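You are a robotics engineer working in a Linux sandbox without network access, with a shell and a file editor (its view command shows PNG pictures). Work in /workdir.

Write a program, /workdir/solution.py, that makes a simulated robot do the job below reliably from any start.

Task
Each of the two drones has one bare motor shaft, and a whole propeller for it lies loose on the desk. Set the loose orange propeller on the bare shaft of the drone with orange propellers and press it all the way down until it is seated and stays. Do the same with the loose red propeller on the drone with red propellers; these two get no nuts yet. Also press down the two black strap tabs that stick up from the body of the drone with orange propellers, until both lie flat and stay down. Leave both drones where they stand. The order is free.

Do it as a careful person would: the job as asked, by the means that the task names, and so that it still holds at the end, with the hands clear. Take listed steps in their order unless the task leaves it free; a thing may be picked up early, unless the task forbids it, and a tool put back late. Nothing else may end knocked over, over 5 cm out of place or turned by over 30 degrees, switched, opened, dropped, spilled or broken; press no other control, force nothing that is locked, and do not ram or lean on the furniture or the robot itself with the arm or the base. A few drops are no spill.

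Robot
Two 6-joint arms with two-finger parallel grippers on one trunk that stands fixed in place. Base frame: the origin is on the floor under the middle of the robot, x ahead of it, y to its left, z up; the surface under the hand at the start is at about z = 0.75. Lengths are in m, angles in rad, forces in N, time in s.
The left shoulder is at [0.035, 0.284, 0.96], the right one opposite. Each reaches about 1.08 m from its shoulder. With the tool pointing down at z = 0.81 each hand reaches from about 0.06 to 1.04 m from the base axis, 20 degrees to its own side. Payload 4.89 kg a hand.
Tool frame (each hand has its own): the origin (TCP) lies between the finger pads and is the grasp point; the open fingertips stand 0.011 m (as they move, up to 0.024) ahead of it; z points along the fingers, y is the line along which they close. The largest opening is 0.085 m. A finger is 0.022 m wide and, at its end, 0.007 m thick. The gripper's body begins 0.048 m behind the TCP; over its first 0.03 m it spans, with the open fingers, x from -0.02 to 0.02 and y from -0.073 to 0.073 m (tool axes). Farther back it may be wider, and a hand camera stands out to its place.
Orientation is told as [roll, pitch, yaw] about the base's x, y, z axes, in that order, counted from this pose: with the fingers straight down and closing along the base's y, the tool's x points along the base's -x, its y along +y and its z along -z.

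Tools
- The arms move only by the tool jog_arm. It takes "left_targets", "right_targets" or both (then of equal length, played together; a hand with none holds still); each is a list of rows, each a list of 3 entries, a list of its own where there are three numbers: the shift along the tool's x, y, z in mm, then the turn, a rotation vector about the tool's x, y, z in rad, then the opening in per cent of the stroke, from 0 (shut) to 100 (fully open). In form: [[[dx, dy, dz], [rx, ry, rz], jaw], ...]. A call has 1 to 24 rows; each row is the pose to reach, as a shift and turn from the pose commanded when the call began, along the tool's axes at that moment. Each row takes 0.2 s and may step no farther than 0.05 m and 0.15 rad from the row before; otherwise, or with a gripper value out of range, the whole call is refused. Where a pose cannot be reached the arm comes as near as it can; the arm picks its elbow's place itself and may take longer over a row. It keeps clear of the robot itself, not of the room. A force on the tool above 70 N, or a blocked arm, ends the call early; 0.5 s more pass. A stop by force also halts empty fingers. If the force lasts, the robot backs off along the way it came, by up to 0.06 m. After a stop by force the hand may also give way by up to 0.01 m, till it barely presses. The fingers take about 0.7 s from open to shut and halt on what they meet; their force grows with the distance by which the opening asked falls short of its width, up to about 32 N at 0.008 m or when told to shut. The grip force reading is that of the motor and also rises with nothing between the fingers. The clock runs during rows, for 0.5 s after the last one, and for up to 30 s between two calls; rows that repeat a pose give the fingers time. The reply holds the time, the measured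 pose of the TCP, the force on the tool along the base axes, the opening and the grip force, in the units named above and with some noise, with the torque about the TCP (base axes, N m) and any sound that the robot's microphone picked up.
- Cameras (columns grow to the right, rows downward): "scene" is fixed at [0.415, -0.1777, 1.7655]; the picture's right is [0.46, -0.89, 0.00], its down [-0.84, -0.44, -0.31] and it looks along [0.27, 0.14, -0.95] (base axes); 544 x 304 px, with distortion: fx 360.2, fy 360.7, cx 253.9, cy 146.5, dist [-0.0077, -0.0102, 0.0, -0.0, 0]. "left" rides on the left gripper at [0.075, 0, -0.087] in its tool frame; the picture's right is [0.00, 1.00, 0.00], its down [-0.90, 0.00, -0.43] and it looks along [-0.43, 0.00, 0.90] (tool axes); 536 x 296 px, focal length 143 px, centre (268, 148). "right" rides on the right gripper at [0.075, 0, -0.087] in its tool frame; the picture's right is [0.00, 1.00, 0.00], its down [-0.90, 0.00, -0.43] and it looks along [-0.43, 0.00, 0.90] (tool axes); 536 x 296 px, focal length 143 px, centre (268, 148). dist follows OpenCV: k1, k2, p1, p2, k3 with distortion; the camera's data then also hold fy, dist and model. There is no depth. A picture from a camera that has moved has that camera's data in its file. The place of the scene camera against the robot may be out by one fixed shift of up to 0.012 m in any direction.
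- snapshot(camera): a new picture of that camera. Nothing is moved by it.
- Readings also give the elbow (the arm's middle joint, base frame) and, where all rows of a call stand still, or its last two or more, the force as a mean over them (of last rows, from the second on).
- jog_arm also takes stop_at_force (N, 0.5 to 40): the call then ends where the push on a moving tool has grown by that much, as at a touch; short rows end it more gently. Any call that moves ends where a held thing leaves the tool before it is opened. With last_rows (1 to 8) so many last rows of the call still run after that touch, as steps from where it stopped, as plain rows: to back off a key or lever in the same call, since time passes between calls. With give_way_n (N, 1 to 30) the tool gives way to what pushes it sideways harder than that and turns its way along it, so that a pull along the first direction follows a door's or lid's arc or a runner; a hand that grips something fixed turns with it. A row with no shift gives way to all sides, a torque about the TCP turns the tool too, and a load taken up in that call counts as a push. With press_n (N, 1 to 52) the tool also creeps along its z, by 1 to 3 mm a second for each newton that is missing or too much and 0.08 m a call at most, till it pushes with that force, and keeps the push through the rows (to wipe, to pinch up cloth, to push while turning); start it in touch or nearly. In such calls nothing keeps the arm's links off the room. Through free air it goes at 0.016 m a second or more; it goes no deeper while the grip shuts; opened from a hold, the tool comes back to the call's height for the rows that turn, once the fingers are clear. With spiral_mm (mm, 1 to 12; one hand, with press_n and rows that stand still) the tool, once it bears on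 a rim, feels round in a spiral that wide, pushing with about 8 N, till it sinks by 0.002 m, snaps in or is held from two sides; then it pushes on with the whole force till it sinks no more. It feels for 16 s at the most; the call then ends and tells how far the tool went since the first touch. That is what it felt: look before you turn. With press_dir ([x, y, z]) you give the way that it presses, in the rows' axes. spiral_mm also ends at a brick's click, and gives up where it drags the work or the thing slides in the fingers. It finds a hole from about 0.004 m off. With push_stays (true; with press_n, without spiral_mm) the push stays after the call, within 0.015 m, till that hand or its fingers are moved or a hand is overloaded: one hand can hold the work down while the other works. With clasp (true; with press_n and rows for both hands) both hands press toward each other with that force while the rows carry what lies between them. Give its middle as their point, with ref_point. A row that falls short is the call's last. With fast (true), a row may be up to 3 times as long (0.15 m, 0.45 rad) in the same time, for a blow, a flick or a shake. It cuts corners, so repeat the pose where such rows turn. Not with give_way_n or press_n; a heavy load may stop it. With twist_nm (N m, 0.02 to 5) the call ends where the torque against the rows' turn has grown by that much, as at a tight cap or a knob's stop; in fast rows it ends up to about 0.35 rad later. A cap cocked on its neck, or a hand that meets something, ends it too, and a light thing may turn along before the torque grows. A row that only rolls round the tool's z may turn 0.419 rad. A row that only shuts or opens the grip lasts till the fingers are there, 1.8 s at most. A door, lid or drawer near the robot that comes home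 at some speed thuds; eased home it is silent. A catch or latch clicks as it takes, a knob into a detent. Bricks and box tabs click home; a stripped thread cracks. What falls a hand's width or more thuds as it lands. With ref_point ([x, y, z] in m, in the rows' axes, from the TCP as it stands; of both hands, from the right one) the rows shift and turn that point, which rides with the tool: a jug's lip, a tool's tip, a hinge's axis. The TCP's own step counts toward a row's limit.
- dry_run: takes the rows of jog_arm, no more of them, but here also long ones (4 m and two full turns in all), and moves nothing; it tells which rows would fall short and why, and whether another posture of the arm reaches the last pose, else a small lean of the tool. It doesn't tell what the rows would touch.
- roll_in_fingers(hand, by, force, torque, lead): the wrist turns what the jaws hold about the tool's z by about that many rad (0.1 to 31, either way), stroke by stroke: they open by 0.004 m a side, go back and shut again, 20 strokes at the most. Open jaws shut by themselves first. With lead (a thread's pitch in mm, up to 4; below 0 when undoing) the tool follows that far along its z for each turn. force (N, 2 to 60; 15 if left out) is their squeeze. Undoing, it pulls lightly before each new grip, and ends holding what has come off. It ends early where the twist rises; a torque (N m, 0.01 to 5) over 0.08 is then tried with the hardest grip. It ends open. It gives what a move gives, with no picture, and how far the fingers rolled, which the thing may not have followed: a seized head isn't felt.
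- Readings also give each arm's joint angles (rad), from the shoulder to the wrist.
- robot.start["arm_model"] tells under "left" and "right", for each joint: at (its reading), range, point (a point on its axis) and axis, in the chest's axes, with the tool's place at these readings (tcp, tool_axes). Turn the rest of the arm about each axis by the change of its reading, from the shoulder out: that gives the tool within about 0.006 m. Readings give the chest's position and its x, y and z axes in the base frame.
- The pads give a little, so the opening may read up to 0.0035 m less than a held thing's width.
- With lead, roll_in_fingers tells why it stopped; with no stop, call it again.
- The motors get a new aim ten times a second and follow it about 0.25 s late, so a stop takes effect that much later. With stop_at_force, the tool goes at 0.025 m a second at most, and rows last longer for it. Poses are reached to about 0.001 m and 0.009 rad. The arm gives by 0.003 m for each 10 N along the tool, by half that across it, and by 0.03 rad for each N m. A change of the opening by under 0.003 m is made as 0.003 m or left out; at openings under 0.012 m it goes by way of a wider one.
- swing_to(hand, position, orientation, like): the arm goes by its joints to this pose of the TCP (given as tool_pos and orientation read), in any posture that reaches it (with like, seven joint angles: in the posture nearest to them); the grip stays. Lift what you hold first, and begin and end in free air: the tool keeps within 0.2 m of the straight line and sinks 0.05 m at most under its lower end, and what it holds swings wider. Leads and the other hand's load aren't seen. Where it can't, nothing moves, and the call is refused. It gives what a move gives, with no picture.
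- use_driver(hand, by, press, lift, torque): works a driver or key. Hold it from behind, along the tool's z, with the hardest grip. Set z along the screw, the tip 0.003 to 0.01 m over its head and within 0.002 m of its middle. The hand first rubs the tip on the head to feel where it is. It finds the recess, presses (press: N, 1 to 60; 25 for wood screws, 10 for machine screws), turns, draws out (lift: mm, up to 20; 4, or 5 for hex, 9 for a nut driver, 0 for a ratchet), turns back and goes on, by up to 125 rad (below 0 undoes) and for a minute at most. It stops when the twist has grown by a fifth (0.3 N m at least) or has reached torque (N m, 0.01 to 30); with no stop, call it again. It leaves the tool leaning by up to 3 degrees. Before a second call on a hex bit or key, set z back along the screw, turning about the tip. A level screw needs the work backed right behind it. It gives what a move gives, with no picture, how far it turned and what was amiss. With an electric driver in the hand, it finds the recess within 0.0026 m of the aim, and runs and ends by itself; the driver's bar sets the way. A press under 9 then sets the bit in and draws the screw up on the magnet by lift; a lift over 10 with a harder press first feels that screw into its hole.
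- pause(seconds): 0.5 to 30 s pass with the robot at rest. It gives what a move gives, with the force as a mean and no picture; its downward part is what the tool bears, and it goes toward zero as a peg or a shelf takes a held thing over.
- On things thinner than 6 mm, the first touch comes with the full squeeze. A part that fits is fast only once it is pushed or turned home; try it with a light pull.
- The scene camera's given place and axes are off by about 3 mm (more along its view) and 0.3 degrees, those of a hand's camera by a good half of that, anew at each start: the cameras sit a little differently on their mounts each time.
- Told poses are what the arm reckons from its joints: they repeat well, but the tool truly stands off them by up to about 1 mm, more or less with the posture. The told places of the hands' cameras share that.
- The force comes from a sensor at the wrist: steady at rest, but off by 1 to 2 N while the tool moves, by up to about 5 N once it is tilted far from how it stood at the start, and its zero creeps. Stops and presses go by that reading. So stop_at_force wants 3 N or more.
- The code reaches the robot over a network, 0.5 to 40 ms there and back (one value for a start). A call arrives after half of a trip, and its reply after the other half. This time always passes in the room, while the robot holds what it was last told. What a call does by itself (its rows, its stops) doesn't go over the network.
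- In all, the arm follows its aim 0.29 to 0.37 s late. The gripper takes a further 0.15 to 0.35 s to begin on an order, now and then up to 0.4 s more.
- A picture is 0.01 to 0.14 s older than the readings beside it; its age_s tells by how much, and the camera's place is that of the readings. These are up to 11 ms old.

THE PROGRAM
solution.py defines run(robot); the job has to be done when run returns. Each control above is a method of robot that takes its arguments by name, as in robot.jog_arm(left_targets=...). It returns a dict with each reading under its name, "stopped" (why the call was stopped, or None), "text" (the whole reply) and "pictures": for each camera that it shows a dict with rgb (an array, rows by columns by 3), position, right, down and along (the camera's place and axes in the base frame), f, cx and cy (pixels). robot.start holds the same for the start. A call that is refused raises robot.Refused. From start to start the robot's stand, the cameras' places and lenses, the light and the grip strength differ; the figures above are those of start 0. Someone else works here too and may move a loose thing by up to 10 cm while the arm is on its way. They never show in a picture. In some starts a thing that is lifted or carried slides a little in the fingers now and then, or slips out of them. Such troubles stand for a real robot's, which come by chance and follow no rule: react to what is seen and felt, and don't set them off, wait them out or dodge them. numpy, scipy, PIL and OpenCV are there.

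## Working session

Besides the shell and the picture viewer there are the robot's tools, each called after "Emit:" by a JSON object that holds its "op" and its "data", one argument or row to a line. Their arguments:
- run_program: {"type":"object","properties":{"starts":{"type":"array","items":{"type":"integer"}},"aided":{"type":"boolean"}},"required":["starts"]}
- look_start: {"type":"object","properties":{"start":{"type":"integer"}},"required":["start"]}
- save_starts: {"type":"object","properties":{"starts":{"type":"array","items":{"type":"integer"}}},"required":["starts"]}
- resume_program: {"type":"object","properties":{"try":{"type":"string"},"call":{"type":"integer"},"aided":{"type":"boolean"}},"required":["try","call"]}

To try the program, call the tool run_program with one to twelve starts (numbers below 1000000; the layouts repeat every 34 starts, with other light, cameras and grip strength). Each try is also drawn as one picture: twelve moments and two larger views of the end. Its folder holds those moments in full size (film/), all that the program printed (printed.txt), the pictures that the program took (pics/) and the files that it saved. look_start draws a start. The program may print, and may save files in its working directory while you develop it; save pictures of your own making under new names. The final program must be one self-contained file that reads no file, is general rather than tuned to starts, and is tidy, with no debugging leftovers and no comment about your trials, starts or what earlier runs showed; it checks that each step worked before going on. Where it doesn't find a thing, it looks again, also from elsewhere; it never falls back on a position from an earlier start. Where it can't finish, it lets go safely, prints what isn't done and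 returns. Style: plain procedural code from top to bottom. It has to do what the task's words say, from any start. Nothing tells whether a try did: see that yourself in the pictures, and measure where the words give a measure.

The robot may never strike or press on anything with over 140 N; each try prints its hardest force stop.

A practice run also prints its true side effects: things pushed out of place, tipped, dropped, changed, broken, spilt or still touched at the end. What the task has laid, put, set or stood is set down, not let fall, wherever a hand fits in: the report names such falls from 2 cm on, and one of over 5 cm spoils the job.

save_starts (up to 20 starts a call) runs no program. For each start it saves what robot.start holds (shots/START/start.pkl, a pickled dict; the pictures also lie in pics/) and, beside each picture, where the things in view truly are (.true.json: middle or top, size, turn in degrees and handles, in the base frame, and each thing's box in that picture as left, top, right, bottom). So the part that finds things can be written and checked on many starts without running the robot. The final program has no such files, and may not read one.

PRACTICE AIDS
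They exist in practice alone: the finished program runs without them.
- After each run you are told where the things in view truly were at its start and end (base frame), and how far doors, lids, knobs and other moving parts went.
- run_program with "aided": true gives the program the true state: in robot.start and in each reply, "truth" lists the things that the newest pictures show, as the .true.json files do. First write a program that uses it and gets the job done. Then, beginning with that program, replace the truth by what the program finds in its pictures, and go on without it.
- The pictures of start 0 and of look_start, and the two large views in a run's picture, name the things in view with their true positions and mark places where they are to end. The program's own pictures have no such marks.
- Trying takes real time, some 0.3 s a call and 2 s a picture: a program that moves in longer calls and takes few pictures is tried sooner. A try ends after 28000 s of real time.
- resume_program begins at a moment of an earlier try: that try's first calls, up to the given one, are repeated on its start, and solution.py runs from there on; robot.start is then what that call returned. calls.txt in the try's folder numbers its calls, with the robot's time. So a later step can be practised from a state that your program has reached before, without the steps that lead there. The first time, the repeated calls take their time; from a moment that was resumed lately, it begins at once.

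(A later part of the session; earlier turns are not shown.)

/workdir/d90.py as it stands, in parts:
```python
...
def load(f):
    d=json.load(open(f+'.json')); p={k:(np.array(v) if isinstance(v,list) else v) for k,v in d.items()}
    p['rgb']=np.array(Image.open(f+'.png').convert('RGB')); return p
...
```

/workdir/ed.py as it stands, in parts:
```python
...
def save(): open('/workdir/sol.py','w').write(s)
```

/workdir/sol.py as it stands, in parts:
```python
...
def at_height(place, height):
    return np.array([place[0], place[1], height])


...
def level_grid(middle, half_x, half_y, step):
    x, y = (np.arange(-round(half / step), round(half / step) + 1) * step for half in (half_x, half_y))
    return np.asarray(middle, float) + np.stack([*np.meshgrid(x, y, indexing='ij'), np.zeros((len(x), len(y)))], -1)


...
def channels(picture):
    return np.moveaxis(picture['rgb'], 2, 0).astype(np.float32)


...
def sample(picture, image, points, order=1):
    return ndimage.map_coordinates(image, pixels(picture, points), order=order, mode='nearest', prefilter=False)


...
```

Emit:
{"op": "run_program", "data": {
  "starts": [97,98,99,100,101,102,103,104,105,106,107,108]
}}

```text
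start 97: the program ran to its end; ended at 159 s after 91 calls; force stops 0; side effects: none; picture: runs/108_start97/film.png
truly, at the start (base frame, m): amber drone nose port motor middle [0.745, -0.205, 0.776], turned to -0.0 degrees (shut 0.0, open 360.0); red drone nose starboard motor middle [0.765, 0.209, 0.776], turned to 0.0 degrees (shut 0.0, open 360.0); amber drone nose strap tab middle [0.839, -0.075, 0.808], turned to 70.0 degrees (shut 0.0, open 70.0); amber drone tail strap tab middle [0.864, -0.201, 0.817], turned to 70.0 degrees (shut 0.0, open 70.0); amber nose port propeller middle [0.75, -0.396, 0.757], turned -90.0 degrees; amber tail port propeller middle [0.868, -0.221, 0.788], turned -90.0 degrees; red nose port propeller middle [0.74, 0.019, 0.786], turned -89.0 degrees; amber drone tail port motor middle [0.877, -0.228, 0.776], turned to -0.0 degrees (shut 0.0, open 360.0); red drone nose port motor middle [0.736, 0.031, 0.775], turned to 0.3 degrees (shut 0.0, open 360.0); amber drone nose battery strap middle [0.831, -0.13, 0.797], slid to -0.0 (shut -0.003, open 0.003); red drone nose strap tab middle [0.827, 0.147, 0.796], turned to -0.0 degrees (shut 0.0, open 70.0); red drone nose battery strap middle [0.822, 0.122, 0.79], slid to -0.0 (shut -0.003, open 0.003); padded pouch middle [0.92, -0.377, 0.77]; amber drone tail battery strap middle [0.873, -0.146, 0.797], slid to -0.0 (shut -0.003, open 0.003); amber-propeller drone middle [0.825, -0.126, 0.777], turned -99.0 degrees; red-propeller drone middle [0.817, 0.109, 0.777], turned -99.0 degrees
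truly, at the end (base frame, m): amber drone nose port motor middle [0.748, -0.207, 0.776], turned to -2.0 degrees (shut 0.0, open 360.0); red drone nose starboard motor middle [0.77, 0.21, 0.776], turned to 8.7 degrees (shut 0.0, open 360.0); amber drone nose strap tab middle [0.834, -0.105, 0.81], turned to -0.0 degrees (shut 0.0, open 70.0); amber drone tail strap tab middle [0.872, -0.165, 0.81], turned to -0.0 degrees (shut 0.0, open 70.0); drone video goggles middle [0.793, -0.592, 0.801], turned -20.0 degrees; amber nose port propeller middle [0.745, -0.223, 0.788], turned -101.0 degrees; red nose starboard propeller middle [0.77, 0.199, 0.786], turned -47.0 degrees; padded pouch middle [0.92, -0.377, 0.77]; propeller nut middle [0.882, -0.225, 0.795], turned -88.0 degrees; amber tail port propeller middle [0.872, -0.218, 0.788], turned -88.0 degrees
truly, parts that move: amber drone nose port motor turns from 0 (shut) to 360 (open) degrees: -0 at the start, -2 to 2.7 on the way, -2 at the end; red drone nose starboard motor turns from 0 (shut) to 360 (open) degrees: 0 at the start, 0 to 8.7 on the way, 8.7 at the end; amber drone nose strap tab turns from 0 (shut) to 70 (open) degrees: 70 at the start, -0 to 70 on the way, -0 at the end; amber drone tail strap tab turns from 0 (shut) to 70 (open) degrees: 70 at the start, -0 to 70 on the way, -0 at the end; amber drone tail port motor turns from 0 (shut) to 360 (open) degrees: -0 at the start, -0 to -0 on the way, -0 at the end; red drone nose port motor turns from 0 (shut) to 360 (open) degrees: 0.3 at the start, 0.3 to 0.3 on the way, 0.3 at the end; amber drone nose battery strap slides from -3 (shut) to 3 (open) mm: -0 at the start, -0 to 0.3 on the way, 0.3 at the end; red drone nose strap tab turns from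 0 (shut) to 70 (open) degrees: -0 at the start, -0 to -0 on the way, -0 at the end
Both propellers are seated and both tabs lie flat.

start 98: the program ran to its end; ended at 178 s after 109 calls; force stops 0; side effects: none; picture: runs/108_start98/film.png
truly, at the start (base frame, m): amber drone nose port motor middle [0.695, -0.205, 0.776], turned to -0.0 degrees (shut 0.0, open 360.0); red drone nose starboard motor middle [0.715, 0.209, 0.776], turned to 0.0 degrees (shut 0.0, open 360.0); amber drone nose strap tab middle [0.789, -0.075, 0.808], turned to 70.0 degrees (shut 0.0, open 70.0); amber drone tail strap tab middle [0.814, -0.201, 0.817], turned to 70.0 degrees (shut 0.0, open 70.0); red drone nose strap tab middle [0.777, 0.147, 0.796], turned to -0.0 degrees (shut 0.0, open 70.0); red drone nose battery strap middle [0.772, 0.122, 0.79], slid to -0.0 (shut -0.003, open 0.003); red-propeller drone middle [0.767, 0.109, 0.777], turned -99.0 degrees; propeller nut middle [0.847, 0.187, 0.794], turned -90.0 degrees; amber nose port propeller middle [0.7, -0.396, 0.757], turned -90.0 degrees; red nose port propeller middle [0.69, 0.019, 0.786], turned -89.0 degrees; red tail starboard propeller middle [0.844, 0.199, 0.786], turned -90.0 degrees; red drone tail battery strap middle [0.811, 0.09, 0.792], slid to -0.0 (shut -0.003, open 0.003); tied strap bundle middle [0.831, 0.247, 0.77], turned -88.0 degrees; red drone tail strap tab middle [0.807, 0.065, 0.797], turned to -0.0 degrees (shut 0.0, open 70.0); red drone nose port motor middle [0.686, 0.031, 0.775], turned to 0.3 degrees (shut 0.0, open 360.0); red drone tail starboard motor middle [0.847, 0.187, 0.776], turned to -0.3 degrees (shut 0.0, open 360.0)
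truly, at the end (base frame, m): amber drone nose port motor middle [0.698, -0.208, 0.776], turned to 2.4 degrees (shut 0.0, open 360.0); red drone nose starboard motor middle [0.719, 0.21, 0.776], turned to 6.3 degrees (shut 0.0, open 360.0); amber drone nose strap tab middle [0.784, -0.105, 0.81], turned to -0.0 degrees (shut 0.0, open 70.0); amber drone tail strap tab middle [0.822, -0.165, 0.81], turned to -0.0 degrees (shut 0.0, open 70.0); drone video goggles middle [0.743, -0.592, 0.801], turned -20.0 degrees; amber nose port propeller middle [0.695, -0.223, 0.788], turned -102.0 degrees; red nose starboard propeller middle [0.718, 0.198, 0.786], turned -53.0 degrees; padded pouch middle [0.87, -0.377, 0.77]; propeller nut middle [0.832, -0.224, 0.795], turned -87.0 degrees; amber tail port propeller middle [0.822, -0.218, 0.788], turned -87.0 degrees; yellow battery black lead middle [0.893, 0.498, 0.758]; tied strap bundle middle [0.831, 0.247, 0.77], turned -88.0 degrees; yellow battery red lead middle [0.901, 0.499, 0.762]; amber drone tail port motor middle [0.832, -0.224, 0.776], turned to -0.0 degrees (shut 0.0, open 360.0); yellow battery plug middle [0.899, 0.424, 0.754], turned -180.0 degrees; red drone nose strap tab middle [0.777, 0.146, 0.796], turned to -0.0 degrees (shut 0.0, open 70.0)
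truly, parts that move: amber drone nose port motor turns from 0 (shut) to 360 (open) degrees: -0 at the start, -0 to 9.9 on the way, 2.4 at the end; red drone nose starboard motor turns from 0 (shut) to 360 (open) degrees: 0 at the start, -1.2 to 6.3 on the way, 6.3 at the end; amber drone nose strap tab turns from 0 (shut) to 70 (open) degrees: 70 at the start, -0 to 70 on the way, -0 at the end; amber drone tail strap tab turns from 0 (shut) to 70 (open) degrees: 70 at the start, -0 to 70 on the way, -0 at the end; red drone nose strap tab turns from 0 (shut) to 70 (open) degrees: -0 at the start, -0 to -0 on the way, -0 at the end; red drone nose battery strap slides from -3 (shut) to 3 (open) mm: -0 at the start, -0 to -0 on the way, -0 at the end; red drone tail battery strap slides from -3 (shut) to 3 (open) mm: -0 at the start, -0 to -0 on the way, -0 at the end; red drone tail strap tab turns from 0 (shut) to 70 (open) degrees: -0 at the start, -0 to -0 on the way, -0 at the end
Both propellers are seated and both tabs lie flat.

start 99: the program ran to its end; ended at 156 s after 91 calls; force stops 0; side effects: none; picture: runs/108_start99/film.png
truly, at the start (base frame, m): amber drone nose port motor middle [0.745, -0.205, 0.776], turned to -0.0 degrees (shut 0.0, open 360.0); red drone nose starboard motor middle [0.765, 0.209, 0.776], turned to 0.0 degrees (shut 0.0, open 360.0); amber drone nose strap tab middle [0.839, -0.075, 0.808], turned to 70.0 degrees (shut 0.0, open 70.0); amber drone tail strap tab middle [0.864, -0.201, 0.817], turned to 70.0 degrees (shut 0.0, open 70.0); amber nose port propeller middle [0.75, -0.396, 0.757], turned -90.0 degrees; amber drone nose battery strap middle [0.831, -0.13, 0.797], slid to -0.0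 (shut -0.003, open 0.003); amber-propeller drone middle [0.825, -0.126, 0.777], turned -99.0 degrees; amber tail port propeller middle [0.868, -0.221, 0.788], turned -90.0 degrees; amber drone tail battery strap middle [0.873, -0.146, 0.797], slid to -0.0 (shut -0.003, open 0.003); amber nose starboard propeller middle [0.777, -0.012, 0.788], turned -90.0 degrees; amber drone nose starboard motor middle [0.773, -0.024, 0.776], turned to -0.1 degrees (shut 0.0, open 360.0); desk pad middle [0.825, -0.097, 0.751], turned -89.0 degrees; red nose port propeller middle [0.74, 0.019, 0.786], turned -89.0 degrees; red drone nose port motor middle [0.736, 0.031, 0.775], turned to 0.3 degrees (shut 0.0, open 360.0); red drone nose strap tab middle [0.827, 0.147, 0.796], turned to -0.0 degrees (shut 0.0, open 70.0); red drone nose battery strap middle [0.822, 0.122, 0.79], slid to -0.0 (shut -0.003, open 0.003)
truly, at the end (base frame, m): amber drone nose port motor middle [0.746, -0.206, 0.774], turned to -2.7 degrees (shut 0.0, open 360.0); red drone nose starboard motor middle [0.766, 0.209, 0.776], turned to 0.3 degrees (shut 0.0, open 360.0); amber drone nose strap tab middle [0.833, -0.106, 0.811], turned to -0.0 degrees (shut 0.0, open 70.0); amber drone tail strap tab middle [0.869, -0.167, 0.812], turned to -0.0 degrees (shut 0.0, open 70.0); drone video goggles middle [0.793, -0.592, 0.801], turned -20.0 degrees; amber nose port propeller middle [0.742, -0.221, 0.786], turned -102.0 degrees; red nose starboard propeller middle [0.765, 0.198, 0.786], turned -59.0 degrees; padded pouch middle [0.92, -0.377, 0.77]; propeller nut middle [0.879, -0.226, 0.798], turned -89.0 degrees; amber tail port propeller middle [0.869, -0.219, 0.79], turned -89.0 degrees; tied strap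 bundle middle [0.881, 0.247, 0.77], turned -88.0 degrees
truly, parts that move: amber drone nose port motor turns from 0 (shut) to 360 (open) degrees: -0 at the start, -2.7 to -0 on the way, -2.7 at the end; red drone nose starboard motor turns from 0 (shut) to 360 (open) degrees: 0 at the start, 0 to 0.3 on the way, 0.3 at the end; amber drone nose strap tab turns from 0 (shut) to 70 (open) degrees: 70 at the start, -0 to 70 on the way, -0 at the end; amber drone tail strap tab turns from 0 (shut) to 70 (open) degrees: 70 at the start, -0 to 70 on the way, -0 at the end; amber drone nose battery strap slides from -3 (shut) to 3 (open) mm: -0 at the start, -0 to 0.2 on the way, 0.2 at the end; amber drone tail battery strap slides from -3 (shut) to 3 (open) mm: -0 at the start, -0 to 0.4 on the way, 0.4 at the end; amber drone nose starboard motor turns from 0 (shut) to 360 (open) degrees: -0.1 at the start, -1 to -0.1 on the way, -1 at the end; red drone nose port motor turns from 0 (shut) to 360 (open) degrees: 0.3 at the start, 0.3 to 0.3 on the way, 0.3 at the end
Both propellers are seated and both tabs lie flat.

start 100: the program ran to its end; ended at 170 s after 104 calls; force stops 0; side effects: none; picture: runs/108_start100/film.png
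truly, at the start (base frame, m): amber drone nose port motor middle [0.695, -0.205, 0.776], turned to -0.0 degrees (shut 0.0, open 360.0); red drone nose starboard motor middle [0.715, 0.209, 0.776], turned to 0.0 degrees (shut 0.0, open 360.0); amber drone nose strap tab middle [0.789, -0.075, 0.808], turned to 70.0 degrees (shut 0.0, open 70.0); amber drone tail strap tab middle [0.814, -0.201, 0.817], turned to 70.0 degrees (shut 0.0, open 70.0); amber nose port propeller middle [0.7, -0.396, 0.757], turned -90.0 degrees; amber tail port propeller middle [0.818, -0.221, 0.788], turned -90.0 degrees; red nose port propeller middle [0.69, 0.019, 0.786], turned -89.0 degrees; red drone nose port motor middle [0.686, 0.031, 0.775], turned to 0.3 degrees (shut 0.0, open 360.0); amber drone tail port motor middle [0.827, -0.228, 0.776], turned to -0.0 degrees (shut 0.0, open 360.0); red drone nose strap tab middle [0.777, 0.147, 0.796], turned to -0.0 degrees (shut 0.0, open 70.0); padded pouch middle [0.87, -0.377, 0.77]; red drone nose battery strap middle [0.772, 0.122, 0.79], slid to -0.0 (shut -0.003, open 0.003); amber drone nose battery strap middle [0.781, -0.13, 0.797], slid to -0.0 (shut -0.003, open 0.003); red-propeller drone middle [0.767, 0.109, 0.777], turned -99.0 degrees; amber drone tail battery strap middle [0.823, -0.146, 0.797], slid to -0.0 (shut -0.003, open 0.003); drone video goggles middle [0.743, -0.592, 0.801], turned -20.0 degrees
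truly, at the end (base frame, m): amber drone nose port motor middle [0.696, -0.206, 0.774], turned to -3.2 degrees (shut 0.0, open 360.0); red drone nose starboard motor middle [0.716, 0.21, 0.776], turned to 0.7 degrees (shut 0.0, open 360.0); amber drone nose strap tab middle [0.783, -0.106, 0.811], turned to -0.0 degrees (shut 0.0, open 70.0); amber drone tail strap tab middle [0.819, -0.167, 0.812], turned to -0.0 degrees (shut 0.0, open 70.0); drone video goggles middle [0.743, -0.592, 0.801], turned -20.0 degrees; amber nose port propeller middle [0.692, -0.221, 0.786], turned -101.0 degrees; red nose starboard propeller middle [0.716, 0.198, 0.786], turned -53.0 degrees; padded pouch middle [0.87, -0.377, 0.77]; propeller nut middle [0.828, -0.226, 0.798], turned -89.0 degrees; amber tail port propeller middle [0.819, -0.219, 0.79], turned -89.0 degrees; tied strap bundle middle [0.831, 0.247, 0.77], turned -88.0 degrees; yellow battery black lead middle [0.893, 0.498, 0.758]; amber drone tail port motor middle [0.829, -0.226, 0.778], turned to -0.0 degrees (shut 0.0, open 360.0); yellow battery red lead middle [0.901, 0.499, 0.762]; yellow battery plug middle [0.899, 0.424, 0.754], turned -180.0 degrees; red drone nose strap tab middle [0.777, 0.147, 0.796], turned to -0.0 degrees (shut 0.0, open 70.0)
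truly, parts that move: amber drone nose port motor turns from 0 (shut) to 360 (open) degrees: -0 at the start, -3.2 to -0 on the way, -3.2 at the end; red drone nose starboard motor turns from 0 (shut) to 360 (open) degrees: 0 at the start, 0 to 0.7 on the way, 0.7 at the end; amber drone nose strap tab turns from 0 (shut) to 70 (open) degrees: 70 at the start, -0 to 70 on the way, -0 at the end; amber drone tail strap tab turns from 0 (shut) to 70 (open) degrees: 70 at the start, -0 to 70 on the way, -0 at the end; red drone nose port motor turns from 0 (shut) to 360 (open) degrees: 0.3 at the start, 0.3 to 0.3 on the way, 0.3 at the end; amber drone tail port motor turns from 0 (shut) to 360 (open) degrees: -0 at the start, -0 to -0 on the way, -0 at the end; red drone nose strap tab turns from 0 (shut) to 70 (open) degrees: -0 at the start, -0 to -0 on the way, -0 at the end; red drone nose battery strap slides from -3 (shut) to 3 (open) mm: -0 at the start, -0 to -0 on the way, -0 at the end
Both propellers are seated and both tabs lie flat.

start 101: the program ran to its end; ended at 172 s after 103 calls; force stops 0; side effects: none; picture: runs/108_start101/film.png
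truly, at the start (base frame, m): amber drone nose port motor middle [0.695, -0.205, 0.776], turned to -0.0 degrees (shut 0.0, open 360.0); red drone nose starboard motor middle [0.715, 0.209, 0.776], turned to 0.0 degrees (shut 0.0, open 360.0); amber drone nose strap tab middle [0.789, -0.075, 0.808], turned to 70.0 degrees (shut 0.0, open 70.0); amber drone tail strap tab middle [0.814, -0.201, 0.817], turned to 70.0 degrees (shut 0.0, open 70.0); amber nose port propeller middle [0.7, -0.396, 0.757], turned -90.0 degrees; amber drone nose battery strap middle [0.781, -0.13, 0.797], slid to -0.0 (shut -0.003, open 0.003); amber-propeller drone middle [0.775, -0.126, 0.777], turned -99.0 degrees; amber tail port propeller middle [0.818, -0.221, 0.788], turned -90.0 degrees; amber drone tail battery strap middle [0.823, -0.146, 0.797], slid to -0.0 (shut -0.003, open 0.003); amber drone tail port motor middle [0.827, -0.228, 0.776], turned to -0.0 degrees (shut 0.0, open 360.0); red nose port propeller middle [0.69, 0.019, 0.786], turned -89.0 degrees; red drone nose port motor middle [0.686, 0.031, 0.775], turned to 0.3 degrees (shut 0.0, open 360.0); amber nose starboard propeller middle [0.727, -0.012, 0.788], turned -90.0 degrees; red drone nose strap tab middle [0.777, 0.147, 0.796], turned to -0.0 degrees (shut 0.0, open 70.0); red drone nose battery strap middle [0.772, 0.122, 0.79], slid to -0.0 (shut -0.003, open 0.003); desk pad middle [0.775, -0.097, 0.751], turned -89.0 degrees
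truly, at the end (base frame, m): amber drone nose port motor middle [0.697, -0.206, 0.774], turned to -3.8 degrees (shut 0.0, open 360.0); red drone nose starboard motor middle [0.716, 0.209, 0.776], turned to 2.8 degrees (shut 0.0, open 360.0); amber drone nose strap tab middle [0.782, -0.105, 0.811], turned to -0.0 degrees (shut 0.0, open 70.0); amber drone tail strap tab middle [0.82, -0.166, 0.812], turned to -0.0 degrees (shut 0.0, open 70.0); drone video goggles middle [0.743, -0.592, 0.801], turned -20.0 degrees; amber nose port propeller middle [0.693, -0.222, 0.786], turned -101.0 degrees; red nose starboard propeller middle [0.716, 0.198, 0.786], turned -52.0 degrees; padded pouch middle [0.87, -0.377, 0.77]; propeller nut middle [0.83, -0.225, 0.798], turned -88.0 degrees; amber tail port propeller middle [0.82, -0.218, 0.79], turned -88.0 degrees; yellow battery black lead middle [0.893, 0.498, 0.758]; tied strap bundle middle [0.831, 0.247, 0.77], turned -88.0 degrees; yellow battery red lead middle [0.901, 0.499, 0.762]; amber drone tail port motor middle [0.83, -0.225, 0.778], turned to -0.0 degrees (shut 0.0, open 360.0); yellow battery plug middle [0.899, 0.424, 0.754], turned -180.0 degrees; red drone nose strap tab middle [0.777, 0.147, 0.796], turned to -0.0 degrees (shut 0.0, open 70.0)
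truly, parts that move: amber drone nose port motor turns from 0 (shut) to 360 (open) degrees: -0 at the start, -3.8 to -0 on the way, -3.8 at the end; red drone nose starboard motor turns from 0 (shut) to 360 (open) degrees: 0 at the start, 0 to 2.8 on the way, 2.8 at the end; amber drone nose strap tab turns from 0 (shut) to 70 (open) degrees: 70 at the start, -0 to 70 on the way, -0 at the end; amber drone tail strap tab turns from 0 (shut) to 70 (open) degrees: 70 at the start, -0 to 70 on the way, -0 at the end; amber drone nose battery strap slides from -3 (shut) to 3 (open) mm: -0 at the start, -0 to -0 on the way, 0 at the end; amber drone tail battery strap slides from -3 (shut) to 3 (open) mm: -0 at the start, -0 to 0.3 on the way, 0.3 at the end; amber drone tail port motor turns from 0 (shut) to 360 (open) degrees: -0 at the start, -0 to -0 on the way, -0 at the end; red drone nose port motor turns from 0 (shut) to 360 (open) degrees: 0.3 at the start, 0.3 to 0.3 on the way, 0.3 at the end
Both propellers are seated and both tabs lie flat.

start 102: the program ran to its end; ended at 158 s after 92 calls; force stops 0; side effects: none; picture: runs/108_start102/film.png
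truly, at the start (base frame, m): amber drone nose port motor middle [0.745, -0.255, 0.776], turned to -0.0 degrees (shut 0.0, open 360.0); red drone nose starboard motor middle [0.765, 0.159, 0.776], turned to 0.0 degrees (shut 0.0, open 360.0); amber drone nose strap tab middle [0.839, -0.125, 0.808], turned to 70.0 degrees (shut 0.0, open 70.0); amber drone tail strap tab middle [0.864, -0.251, 0.817], turned to 70.0 degrees (shut 0.0, open 70.0); amber nose port propeller middle [0.75, -0.446, 0.757], turned -90.0 degrees; red drone nose strap tab middle [0.827, 0.097, 0.796], turned to -0.0 degrees (shut 0.0, open 70.0); red nose starboard propeller middle [0.763, 0.321, 0.754], turned -90.0 degrees; red drone nose battery strap middle [0.822, 0.072, 0.79], slid to -0.0 (shut -0.003, open 0.003); red-propeller drone middle [0.817, 0.059, 0.777], turned -99.0 degrees; tied strap bundle middle [0.881, 0.196, 0.77], turned -88.0 degrees; drone video goggles middle [0.793, -0.642, 0.801], turned -20.0 degrees; red tail starboard propeller middle [0.894, 0.149, 0.786], turned -90.0 degrees; red nose port propeller middle [0.74, -0.031, 0.786], turned -89.0 degrees; red drone tail starboard motor middle [0.897, 0.137, 0.776], turned to -0.3 degrees (shut 0.0, open 360.0); red drone tail battery strap middle [0.861, 0.04, 0.792], slid to -0.0 (shut -0.003, open 0.003); red drone nose port motor middle [0.736, -0.019, 0.775], turned to 0.3 degrees (shut 0.0, open 360.0)
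truly, at the end (base frame, m): amber drone nose port motor middle [0.746, -0.256, 0.774], turned to -0.9 degrees (shut 0.0, open 360.0); red drone nose starboard motor middle [0.766, 0.16, 0.776], turned to 0.3 degrees (shut 0.0, open 360.0); amber drone nose strap tab middle [0.832, -0.155, 0.811], turned to -0.0 degrees (shut 0.0, open 70.0); amber drone tail strap tab middle [0.869, -0.216, 0.812], turned to -0.0 degrees (shut 0.0, open 70.0); amber nose port propeller middle [0.742, -0.271, 0.786], turned -102.0 degrees; drone video goggles middle [0.793, -0.642, 0.801], turned -20.0 degrees; propeller nut middle [0.878, -0.275, 0.798], turned -89.0 degrees; amber tail port propeller middle [0.869, -0.269, 0.79], turned -89.0 degrees; red nose starboard propeller middle [0.765, 0.148, 0.786], turned -56.0 degrees; amber drone tail port motor middle [0.879, -0.275, 0.778], turned to -0.0 degrees (shut 0.0, open 360.0); padded pouch middle [0.92, -0.427, 0.77]; amber drone nose battery strap middle [0.829, -0.178, 0.798], slid to 0.0001 (shut -0.003, open 0.003); amber-propeller drone middle [0.825, -0.175, 0.778], turned -97.0 degrees
truly, parts that move: amber drone nose port motor turns from 0 (shut) to 360 (open) degrees: -0 at the start, -0.9 to 1.1 on the way, -0.9 at the end; red drone nose starboard motor turns from 0 (shut) to 360 (open) degrees: 0 at the start, 0 to 0.3 on the way, 0.3 at the end; amber drone nose strap tab turns from 0 (shut) to 70 (open) degrees: 70 at the start, -0 to 70 on the way, -0 at the end; amber drone tail strap tab turns from 0 (shut) to 70 (open) degrees: 70 at the start, -0 to 70 on the way, -0 at the end; red drone nose strap tab turns from 0 (shut) to 70 (open) degrees: -0 at the start, -0 to -0 on the way, -0 at the end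; red drone nose battery strap slides from -3 (shut) to 3 (open) mm: -0 at the start, -0 to -0 on the way, -0 at the end; red drone tail starboard motor turns from 0 (shut) to 360 (open) degrees: -0.3 at the start, -0.3 to 0.3 on the way, 0.3 at the end; red drone tail battery strap slides from -3 (shut) to 3 (open) mm: -0 at the start, -0 to -0 on the way, -0 at the end
Both propellers are seated and both tabs lie flat.

start 103: the program ran to its end; ended at 162 s after 93 calls; force stops 0; side effects: none; picture: runs/108_start103/film.png
truly, at the start (base frame, m): amber drone nose port motor middle [0.695, -0.155, 0.776], turned to -0.0 degrees (shut 0.0, open 360.0); red drone nose starboard motor middle [0.715, 0.259, 0.776], turned to 0.0 degrees (shut 0.0, open 360.0); amber drone nose strap tab middle [0.789, -0.025, 0.808], turned to 70.0 degrees (shut 0.0, open 70.0); amber drone tail strap tab middle [0.814, -0.151, 0.817], turned to 70.0 degrees (shut 0.0, open 70.0); red nose port propeller middle [0.69, 0.069, 0.786], turned -89.0 degrees; red drone nose strap tab middle [0.777, 0.197, 0.796], turned to -0.0 degrees (shut 0.0, open 70.0); red drone nose port motor middle [0.686, 0.081, 0.775], turned to 0.3 degrees (shut 0.0, open 360.0); red drone nose battery strap middle [0.772, 0.172, 0.79], slid to -0.0 (shut -0.003, open 0.003); red-propeller drone middle [0.767, 0.159, 0.777], turned -99.0 degrees; red drone tail battery strap middle [0.812, 0.14, 0.792], slid to -0.0 (shut -0.003, open 0.003); red drone tail strap tab middle [0.807, 0.115, 0.797], turned to -0.0 degrees (shut 0.0, open 70.0); amber nose starboard propeller middle [0.727, 0.038, 0.788], turned -90.0 degrees; amber drone nose starboard motor middle [0.723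, 0.026, 0.776], turned to -0.1 degrees (shut 0.0, open 360.0); amber nose port propeller middle [0.7, -0.346, 0.757], turned -90.0 degrees; red tail starboard propeller middle [0.845, 0.249, 0.786], turned -90.0 degrees; red drone tail starboard motor middle [0.847, 0.237, 0.776], turned to -0.3 degrees (shut 0.0, open 360.0)
truly, at the end (base frame, m): amber drone nose port motor middle [0.696, -0.156, 0.774], turned to -2.2 degrees (shut 0.0, open 360.0); red drone nose starboard motor middle [0.717, 0.26, 0.776], turned to 1.3 degrees (shut 0.0, open 360.0); amber drone nose strap tab middle [0.782, -0.056, 0.811], turned to -0.0 degrees (shut 0.0, open 70.0); amber drone tail strap tab middle [0.819, -0.117, 0.812], turned to -0.0 degrees (shut 0.0, open 70.0); drone video goggles middle [0.743, -0.542, 0.801], turned -20.0 degrees; red nose starboard propeller middle [0.717, 0.248, 0.786], turned -52.0 degrees; tied strap bundle middle [0.831, 0.297, 0.77], turned -88.0 degrees; red drone nose strap tab middle [0.777, 0.197, 0.796], turned to -0.0 degrees (shut 0.0, open 70.0); amber nose port propeller middle [0.691, -0.171, 0.786], turned -103.0 degrees; padded pouch middle [0.87, -0.327, 0.77]; red drone nose battery strap middle [0.772, 0.172, 0.79], slid to -0.0 (shut -0.003, open 0.003); red tail starboard propeller middle [0.846, 0.248, 0.786], turned -89.0 degrees; yellow battery plug middle [0.899, 0.474, 0.754], turned -180.0 degrees; yellow battery black lead middle [0.893, 0.548, 0.758]; red drone tail starboard motor middle [0.849, 0.235, 0.776], turned to 1.4 degrees (shut 0.0, open 360.0); yellow battery red lead middle [0.901, 0.549, 0.762]
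truly, parts that move: amber drone nose port motor turns from 0 (shut) to 360 (open) degrees: -0 at the start, -2.2 to -0 on the way, -2.2 at the end; red drone nose starboard motor turns from 0 (shut) to 360 (open) degrees: 0 at the start, 0 to 1.3 on the way, 1.3 at the end; amber drone nose strap tab turns from 0 (shut) to 70 (open) degrees: 70 at the start, -0 to 70 on the way, -0 at the end; amber drone tail strap tab turns from 0 (shut) to 70 (open) degrees: 70 at the start, -0 to 70 on the way, -0 at the end; red drone nose strap tab turns from 0 (shut) to 70 (open) degrees: -0 at the start, -0 to -0 on the way, -0 at the end; red drone nose port motor turns from 0 (shut) to 360 (open) degrees: 0.3 at the start, 0.3 to 0.3 on the way, 0.3 at the end; red drone nose battery strap slides from -3 (shut) to 3 (open) mm: -0 at the start, -0 to -0 on the way, -0 at the end; red drone tail battery strap slides from -3 (shut) to 3 (open) mm: -0 at the start, -0 to -0 on the way, -0 at the end
Both propellers are seated and both tabs lie flat.

start 104: the program ran to its end; ended at 152 s after 92 calls; force stops 0; side effects: none; picture: runs/108_start104/film.png
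truly, at the start (base frame, m): amber drone nose port motor middle [0.745, -0.205, 0.776], turned to -0.0 degrees (shut 0.0, open 360.0); red drone nose starboard motor middle [0.765, 0.209, 0.776], turned to 0.0 degrees (shut 0.0, open 360.0); amber drone nose strap tab middle [0.839, -0.075, 0.808], turned to 70.0 degrees (shut 0.0, open 70.0); amber drone tail strap tab middle [0.864, -0.201, 0.817], turned to 70.0 degrees (shut 0.0, open 70.0); amber nose port propeller middle [0.75, -0.396, 0.757], turned -90.0 degrees; red nose port propeller middle [0.74, 0.019, 0.786], turned -89.0 degrees; red drone nose port motor middle [0.736, 0.031, 0.775], turned to 0.3 degrees (shut 0.0, open 360.0); red drone nose strap tab middle [0.827, 0.147, 0.796], turned to -0.0 degrees (shut 0.0, open 70.0); red drone nose battery strap middle [0.822, 0.122, 0.79], slid to -0.0 (shut -0.003, open 0.003); amber tail port propeller middle [0.868, -0.221, 0.788], turned -90.0 degrees; amber nose starboard propeller middle [0.777, -0.012, 0.788], turned -90.0 degrees; amber drone nose battery strap middle [0.831, -0.13, 0.797], slid to -0.0 (shut -0.003, open 0.003); red-propeller drone middle [0.817, 0.109, 0.777], turned -99.0 degrees; drone video goggles middle [0.793, -0.592, 0.801], turned -20.0 degrees; amber drone tail port motor middle [0.877, -0.228, 0.776], turned to -0.0 degrees (shut 0.0, open 360.0); amber drone nose starboard motor middle [0.773, -0.024, 0.776], turned to -0.1 degrees (shut 0.0, open 360.0)
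truly, at the end (base frame, m): amber drone nose port motor middle [0.75, -0.209, 0.776], turned to -7.3 degrees (shut 0.0, open 360.0); red drone nose starboard motor middle [0.769, 0.21, 0.776], turned to 9.9 degrees (shut 0.0, open 360.0); amber drone nose strap tab middle [0.834, -0.105, 0.81], turned to -0.0 degrees (shut 0.0, open 70.0); amber drone tail strap tab middle [0.873, -0.164, 0.81], turned to -0.0 degrees (shut 0.0, open 70.0); drone video goggles middle [0.793, -0.592, 0.801], turned -20.0 degrees; amber nose port propeller middle [0.748, -0.224, 0.788], turned -99.0 degrees; red nose starboard propeller middle [0.769, 0.199, 0.786], turned -52.0 degrees; padded pouch middle [0.92, -0.377, 0.77]; propeller nut middle [0.884, -0.223, 0.795], turned -87.0 degrees; tied strap bundle middle [0.881, 0.247, 0.77], turned -88.0 degrees
truly, parts that move: amber drone nose port motor turns from 0 (shut) to 360 (open) degrees: -0 at the start, -7.3 to -0 on the way, -7.3 at the end; red drone nose starboard motor turns from 0 (shut) to 360 (open) degrees: 0 at the start, 0 to 9.9 on the way, 9.9 at the end; amber drone nose strap tab turns from 0 (shut) to 70 (open) degrees: 70 at the start, -0 to 70 on the way, -0 at the end; amber drone tail strap tab turns from 0 (shut) to 70 (open) degrees: 70 at the start, -0 to 70 on the way, -0 at the end; red drone nose port motor turns from 0 (shut) to 360 (open) degrees: 0.3 at the start, 0.3 to 0.3 on the way, 0.3 at the end; red drone nose strap tab turns from 0 (shut) to 70 (open) degrees: -0 at the start, -0 to -0 on the way, -0 at the end; red drone nose battery strap slides from -3 (shut) to 3 (open) mm: -0 at the start, -0 to -0 on the way, -0 at the end; amber drone nose battery strap slides from -3 (shut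) to 3 (open) mm: -0 at the start, -0 to 0.1 on the way, 0.1 at the end
Both propellers are seated and both tabs lie flat.

start 105: the program ran to its end; ended at 168 s after 103 calls; force stops 0; side effects: none; picture: runs/108_start105/film.png
truly, at the start (base frame, m): amber drone nose port motor middle [0.695, -0.205, 0.776], turned to -0.0 degrees (shut 0.0, open 360.0); red drone nose starboard motor middle [0.715, 0.209, 0.776], turned to 0.0 degrees (shut 0.0, open 360.0); amber drone nose strap tab middle [0.789, -0.075, 0.808], turned to 70.0 degrees (shut 0.0, open 70.0); amber drone tail strap tab middle [0.814, -0.201, 0.817], turned to 70.0 degrees (shut 0.0, open 70.0); amber nose port propeller middle [0.7, -0.396, 0.757], turned -90.0 degrees; red drone nose strap tab middle [0.777, 0.147, 0.796], turned to -0.0 degrees (shut 0.0, open 70.0); red drone nose battery strap middle [0.772, 0.122, 0.79], slid to -0.0 (shut -0.003, open 0.003); red nose port propeller middle [0.69, 0.019, 0.786], turned -89.0 degrees; red drone nose port motor middle [0.686, 0.031, 0.775], turned to 0.3 degrees (shut 0.0, open 360.0); red-propeller drone middle [0.767, 0.109, 0.777], turned -99.0 degrees; amber drone nose battery strap middle [0.781, -0.13, 0.797], slid to -0.0 (shut -0.003, open 0.003); red drone tail battery strap middle [0.811, 0.09, 0.792], slid to -0.0 (shut -0.003, open 0.003); red drone tail strap tab middle [0.807, 0.065, 0.797], turned to -0.0 degrees (shut 0.0, open 70.0); amber tail port propeller middle [0.818, -0.221, 0.788], turned -90.0 degrees; amber-propeller drone middle [0.775, -0.126, 0.777], turned -99.0 degrees; amber drone tail port motor middle [0.827, -0.228, 0.776], turned to -0.0 degrees (shut 0.0, open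 360.0)
truly, at the end (base frame, m): amber drone nose port motor middle [0.696, -0.207, 0.774], turned to 4.6 degrees (shut 0.0, open 360.0); red drone nose starboard motor middle [0.716, 0.209, 0.776], turned to -1.5 degrees (shut 0.0, open 360.0); amber drone nose strap tab middle [0.783, -0.106, 0.811], turned to -0.0 degrees (shut 0.0, open 70.0); amber drone tail strap tab middle [0.819, -0.167, 0.812], turned to -0.0 degrees (shut 0.0, open 70.0); drone video goggles middle [0.743, -0.592, 0.801], turned -20.0 degrees; amber nose port propeller middle [0.692, -0.222, 0.786], turned -102.0 degrees; red nose starboard propeller middle [0.715, 0.198, 0.786], turned -60.0 degrees; padded pouch middle [0.87, -0.377, 0.77]; propeller nut middle [0.829, -0.226, 0.798], turned -88.0 degrees; amber tail port propeller middle [0.819, -0.219, 0.79], turned -88.0 degrees; tied strap bundle middle [0.831, 0.247, 0.77], turned -88.0 degrees; yellow battery black lead middle [0.893, 0.499, 0.758]; amber drone tail port motor middle [0.829, -0.226, 0.778], turned to -0.0 degrees (shut 0.0, open 360.0); yellow battery red lead middle [0.901, 0.499, 0.762]; yellow battery plug middle [0.899, 0.424, 0.754], turned -180.0 degrees; red drone nose strap tab middle [0.777, 0.147, 0.796], turned to -0.0 degrees (shut 0.0, open 70.0)
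truly, parts that move: amber drone nose port motor turns from 0 (shut) to 360 (open) degrees: -0 at the start, -0 to 5.5 on the way, 4.6 at the end; red drone nose starboard motor turns from 0 (shut) to 360 (open) degrees: 0 at the start, -1.5 to 0 on the way, -1.5 at the end; amber drone nose strap tab turns from 0 (shut) to 70 (open) degrees: 70 at the start, -0 to 70 on the way, -0 at the end; amber drone tail strap tab turns from 0 (shut) to 70 (open) degrees: 70 at the start, -0 to 70 on the way, -0 at the end; red drone nose strap tab turns from 0 (shut) to 70 (open) degrees: -0 at the start, -0 to -0 on the way, -0 at the end; red drone nose battery strap slides from -3 (shut) to 3 (open) mm: -0 at the start, -0 to -0 on the way, -0 at the end; red drone nose port motor turns from 0 (shut) to 360 (open) degrees: 0.3 at the start, 0.3 to 0.3 on the way, 0.3 at the end; amber drone nose battery strap slides from -3 (shut) to 3 (open) mm: -0 at the start, -0 to 1.2 on the way, 1.2 at the end
Both propellers are seated and both tabs lie flat.

start 106: the program ran to its end; ended at 200 s after 127 calls; force stops 0; side effects: none; picture: runs/108_start106/film.png
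truly, at the start (base frame, m): amber drone nose port motor middle [0.745, -0.255, 0.776], turned to -0.0 degrees (shut 0.0, open 360.0); red drone nose starboard motor middle [0.765, 0.159, 0.776], turned to 0.0 degrees (shut 0.0, open 360.0); amber drone nose strap tab middle [0.839, -0.125, 0.808], turned to 70.0 degrees (shut 0.0, open 70.0); amber drone tail strap tab middle [0.864, -0.251, 0.817], turned to 70.0 degrees (shut 0.0, open 70.0); amber nose port propeller middle [0.75, -0.446, 0.757], turned -90.0 degrees; amber drone nose battery strap middle [0.831, -0.18, 0.797], slid to -0.0 (shut -0.003, open 0.003); amber-propeller drone middle [0.825, -0.176, 0.777], turned -99.0 degrees; amber nose starboard propeller middle [0.777, -0.062, 0.788], turned -90.0 degrees; amber tail port propeller middle [0.868, -0.271, 0.788], turned -90.0 degrees; amber drone nose starboard motor middle [0.773, -0.074, 0.776], turned to -0.1 degrees (shut 0.0, open 360.0); amber drone tail battery strap middle [0.873, -0.196, 0.797], slid to -0.0 (shut -0.003, open 0.003); red nose port propeller middle [0.74, -0.031, 0.786], turned -89.0 degrees; amber drone tail port motor middle [0.877, -0.278, 0.776], turned to -0.0 degrees (shut 0.0, open 360.0); red drone nose port motor middle [0.736, -0.019, 0.775], turned to 0.3 degrees (shut 0.0, open 360.0); desk pad middle [0.825, -0.147, 0.751], turned -89.0 degrees; red drone nose strap tab middle [0.827, 0.097, 0.796], turned to -0.0 degrees (shut 0.0, open 70.0)
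truly, at the end (base frame, m): amber drone nose port motor middle [0.745, -0.256, 0.774], turned to 25.2 degrees (shut 0.0, open 360.0); red drone nose starboard motor middle [0.767, 0.16, 0.776], turned to 1.4 degrees (shut 0.0, open 360.0); amber drone nose strap tab middle [0.832, -0.156, 0.811], turned to -0.0 degrees (shut 0.0, open 70.0); amber drone tail strap tab middle [0.868, -0.216, 0.812], turned to -0.0 degrees (shut 0.0, open 70.0); amber nose port propeller middle [0.741, -0.271, 0.786], turned -101.0 degrees; drone video goggles middle [0.793, -0.642, 0.801], turned -20.0 degrees; propeller nut middle [0.877, -0.276, 0.798], turned -89.0 degrees; amber tail port propeller middle [0.868, -0.269, 0.79], turned -89.0 degrees; red nose starboard propeller middle [0.766, 0.148, 0.786], turned -53.0 degrees; amber drone tail port motor middle [0.878, -0.276, 0.778], turned to -0.0 degrees (shut 0.0, open 360.0); padded pouch middle [0.92, -0.427, 0.77]; amber drone nose battery strap middle [0.829, -0.179, 0.798], slid to 0.0004 (shut -0.003, open 0.003); amber-propeller drone middle [0.824, -0.175, 0.778], turned -98.0 degrees
truly, parts that move: amber drone nose port motor turns from 0 (shut) to 360 (open) degrees: -0 at the start, -0 to 28.1 on the way, 25.2 at the end; red drone nose starboard motor turns from 0 (shut) to 360 (open) degrees: 0 at the start, 0 to 1.4 on the way, 1.4 at the end; amber drone nose strap tab turns from 0 (shut) to 70 (open) degrees: 70 at the start, -0 to 70 on the way, -0 at the end; amber drone tail strap tab turns from 0 (shut) to 70 (open) degrees: 70 at the start, -0 to 70 on the way, -0 at the end; amber drone nose battery strap slides from -3 (shut) to 3 (open) mm: -0 at the start, -0 to 0.4 on the way, 0.4 at the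 end; amber drone nose starboard motor turns from 0 (shut) to 360 (open) degrees: -0.1 at the start, -4.2 to -0.1 on the way, -4.2 at the end; amber drone tail battery strap slides from -3 (shut) to 3 (open) mm: -0 at the start, -0 to 0.3 on the way, 0.3 at the end; amber drone tail port motor turns from 0 (shut) to 360 (open) degrees: -0 at the start, -0 to -0 on the way, -0 at the end
Both propellers are seated and both tabs lie flat.

start 107: the program ran to its end; ended at 171 s after 107 calls; force stops 0; side effects: none; picture: runs/108_start107/film.png
truly, at the start (base frame, m): amber drone nose port motor middle [0.695, -0.155, 0.776], turned to -0.0 degrees (shut 0.0, open 360.0); red drone nose starboard motor middle [0.715, 0.259, 0.776], turned to 0.0 degrees (shut 0.0, open 360.0); amber drone nose strap tab middle [0.789, -0.025, 0.808], turned to 70.0 degrees (shut 0.0, open 70.0); amber drone tail strap tab middle [0.814, -0.151, 0.817], turned to 70.0 degrees (shut 0.0, open 70.0); red drone nose strap tab middle [0.777, 0.197, 0.796], turned to -0.0 degrees (shut 0.0, open 70.0); red nose starboard propeller middle [0.713, 0.421, 0.754], turned -90.0 degrees; tied strap bundle middle [0.831, 0.297, 0.77], turned -88.0 degrees; red drone nose battery strap middle [0.772, 0.172, 0.79], slid to -0.0 (shut -0.003, open 0.003); red tail starboard propeller middle [0.845, 0.249, 0.786], turned -90.0 degrees; red drone tail starboard motor middle [0.847, 0.237, 0.776], turned to -0.3 degrees (shut 0.0, open 360.0); red-propeller drone middle [0.767, 0.159, 0.777], turned -99.0 degrees; red drone tail battery strap middle [0.812, 0.14, 0.792], slid to -0.0 (shut -0.003, open 0.003); red drone power socket middle [0.865, 0.149, 0.807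], turned to 8.0 degrees (shut -15.0, open 45.0); red drone tail strap tab middle [0.807, 0.115, 0.797], turned to -0.0 degrees (shut 0.0, open 70.0); red drone power wires middle [0.854, 0.143, 0.788], turned to -0.0 degrees (shut -10.0, open 10.0); red nose port propeller middle [0.69, 0.069, 0.786], turned -89.0 degrees
truly, at the end (base frame, m): amber drone nose port motor middle [0.696, -0.156, 0.774], turned to 8.6 degrees (shut 0.0, open 360.0); red drone nose starboard motor middle [0.717, 0.26, 0.776], turned to 0.1 degrees (shut 0.0, open 360.0); amber drone nose strap tab middle [0.782, -0.055, 0.811], turned to -0.0 degrees (shut 0.0, open 70.0); amber drone tail strap tab middle [0.819, -0.116, 0.812], turned to -0.0 degrees (shut 0.0, open 70.0); drone video goggles middle [0.743, -0.542, 0.801], turned -20.0 degrees; red nose starboard propeller middle [0.718, 0.249, 0.786], turned -51.0 degrees; tied strap bundle middle [0.831, 0.297, 0.77], turned -88.0 degrees; red drone nose strap tab middle [0.777, 0.197, 0.796], turned to -0.0 degrees (shut 0.0, open 70.0); amber nose port propeller middle [0.692, -0.171, 0.786], turned -102.0 degrees; padded pouch middle [0.87, -0.327, 0.77]; red drone nose battery strap middle [0.772, 0.172, 0.79], slid to -0.0 (shut -0.003, open 0.003); red tail starboard propeller middle [0.846, 0.247, 0.786], turned -90.0 degrees; yellow battery plug middle [0.899, 0.474, 0.754], turned -180.0 degrees; yellow battery black lead middle [0.893, 0.548, 0.758]; red drone tail starboard motor middle [0.849, 0.235, 0.776], turned to 1.4 degrees (shut 0.0, open 360.0); yellow battery red lead middle [0.901, 0.549, 0.762]
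truly, parts that move: amber drone nose port motor turns from 0 (shut) to 360 (open) degrees: -0 at the start, -0 to 11 on the way, 8.6 at the end; red drone nose starboard motor turns from 0 (shut) to 360 (open) degrees: 0 at the start, 0 to 0.7 on the way, 0.1 at the end; amber drone nose strap tab turns from 0 (shut) to 70 (open) degrees: 70 at the start, -0 to 70 on the way, -0 at the end; amber drone tail strap tab turns from 0 (shut) to 70 (open) degrees: 70 at the start, -0 to 70 on the way, -0 at the end; red drone nose strap tab turns from 0 (shut) to 70 (open) degrees: -0 at the start, -0 to -0 on the way, -0 at the end; red drone nose battery strap slides from -3 (shut) to 3 (open) mm: -0 at the start, -0 to -0 on the way, -0 at the end; red drone tail starboard motor turns from 0 (shut) to 360 (open) degrees: -0.3 at the start, -0.3 to 1.4 on the way, 1.4 at the end; red drone tail battery strap slides from -3 (shut) to 3 (open) mm: -0 at the start, -0 to -0 on the way, -0 at the end
Both propellers are seated and both tabs lie flat.

start 108: the program ran to its end; ended at 185 s after 116 calls; force stops 0; side effects: none; picture: runs/108_start108/film.png
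truly, at the start (base frame, m): amber drone nose port motor middle [0.745, -0.205, 0.776], turned to -0.0 degrees (shut 0.0, open 360.0); red drone nose starboard motor middle [0.765, 0.209, 0.776], turned to 0.0 degrees (shut 0.0, open 360.0); amber drone nose strap tab middle [0.839, -0.075, 0.808], turned to 70.0 degrees (shut 0.0, open 70.0); amber drone tail strap tab middle [0.864, -0.201, 0.817], turned to 70.0 degrees (shut 0.0, open 70.0); amber nose port propeller middle [0.75, -0.396, 0.757], turned -90.0 degrees; red nose port propeller middle [0.74, 0.019, 0.786], turned -89.0 degrees; red drone nose strap tab middle [0.827, 0.147, 0.796], turned to -0.0 degrees (shut 0.0, open 70.0); red drone nose port motor middle [0.736, 0.031, 0.775], turned to 0.3 degrees (shut 0.0, open 360.0); red drone nose battery strap middle [0.822, 0.122, 0.79], slid to -0.0 (shut -0.003, open 0.003); red-propeller drone middle [0.817, 0.109, 0.777], turned -99.0 degrees; amber nose starboard propeller middle [0.777, -0.012, 0.788], turned -90.0 degrees; red drone tail battery strap middle [0.861, 0.09, 0.792], slid to -0.0 (shut -0.003, open 0.003); red drone tail strap tab middle [0.857, 0.065, 0.797], turned to -0.0 degrees (shut 0.0, open 70.0); amber drone nose starboard motor middle [0.773, -0.024, 0.776], turned to -0.1 degrees (shut 0.0, open 360.0); red nose starboard propeller middle [0.763, 0.371, 0.754], turned -90.0 degrees; red tail starboard propeller middle [0.894, 0.199, 0.786], turned -90.0 degrees
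truly, at the end (base frame, m): amber drone nose port motor middle [0.746, -0.207, 0.774], turned to -5.1 degrees (shut 0.0, open 360.0); red drone nose starboard motor middle [0.767, 0.21, 0.776], turned to 6.1 degrees (shut 0.0, open 360.0); amber drone nose strap tab middle [0.831, -0.106, 0.811], turned to -0.0 degrees (shut 0.0, open 70.0); amber drone tail strap tab middle [0.868, -0.166, 0.812], turned to -0.0 degrees (shut 0.0, open 70.0); drone video goggles middle [0.793, -0.592, 0.801], turned -20.0 degrees; amber nose port propeller middle [0.742, -0.222, 0.786], turned -102.0 degrees; red nose starboard propeller middle [0.767, 0.199, 0.786], turned -53.0 degrees; padded pouch middle [0.92, -0.377, 0.77]; propeller nut middle [0.879, -0.225, 0.798], turned -88.0 degrees; amber tail port propeller middle [0.869, -0.219, 0.79], turned -88.0 degrees; tied strap bundle middle [0.881, 0.247, 0.77], turned -88.0 degrees
truly, parts that move: amber drone nose port motor turns from 0 (shut) to 360 (open) degrees: -0 at the start, -5.1 to -0 on the way, -5.1 at the end; red drone nose starboard motor turns from 0 (shut) to 360 (open) degrees: 0 at the start, -0.5 to 6.1 on the way, 6.1 at the end; amber drone nose strap tab turns from 0 (shut) to 70 (open) degrees: 70 at the start, -0 to 70 on the way, -0 at the end; amber drone tail strap tab turns from 0 (shut) to 70 (open) degrees: 70 at the start, -0 to 70 on the way, -0 at the end; red drone nose strap tab turns from 0 (shut) to 70 (open) degrees: -0 at the start, -0 to -0 on the way, -0 at the end; red drone nose port motor turns from 0 (shut) to 360 (open) degrees: 0.3 at the start, 0.3 to 0.3 on the way, 0.3 at the end; red drone nose battery strap slides from -3 (shut) to 3 (open) mm: -0 at the start, -0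 to -0 on the way, -0 at the end; red drone tail battery strap slides from -3 (shut) to 3 (open) mm: -0 at the start, -0 to -0 on the way, -0 at the end
Both propellers are seated and both tabs lie flat.
```

```bash
cd /workdir && cat > endv.py <<'E'
import sys,glob,json,numpy as np,rp,cv2,final_v10 as S
from PIL import Image
tiles=[]
for d in sorted(glob.glob(f'runs/{sys.argv[1]}_start*'),key=lambda d:int(d.split('start')[1])):
    row=[]
    for side in ('left','right'):
        f=sorted(glob.glob(d+f'/pics/*_{side}.png'),key=lambda f:int(f.split('/')[-1].split('_')[0]))[-1]
        p=rp.load(f); g=S.level_grid(S.at_height(p['position'],S.MOUNTED_HEIGHT),0.135,0.15,0.0012)[::-1,::-1]
        im=np.stack([S.sample(p,c,g,3) for c in S.channels(p)],-1).clip(0,255).astype(np.uint8).copy()
        cv2.putText(im,d.split('start')[1]+' '+p['name'],(2,14),0,0.5,(255,255,0),2); row.append(im)
    tiles.append(np.hstack(row))
while len(tiles)%3: tiles.append(tiles[0]*0)
Image.fromarray(np.vstack([np.hstack(tiles[i:i+3]) for i in range(0,len(tiles),3)])).save('v.png')
E
python endv.py 108
```

```text
(no output)
```

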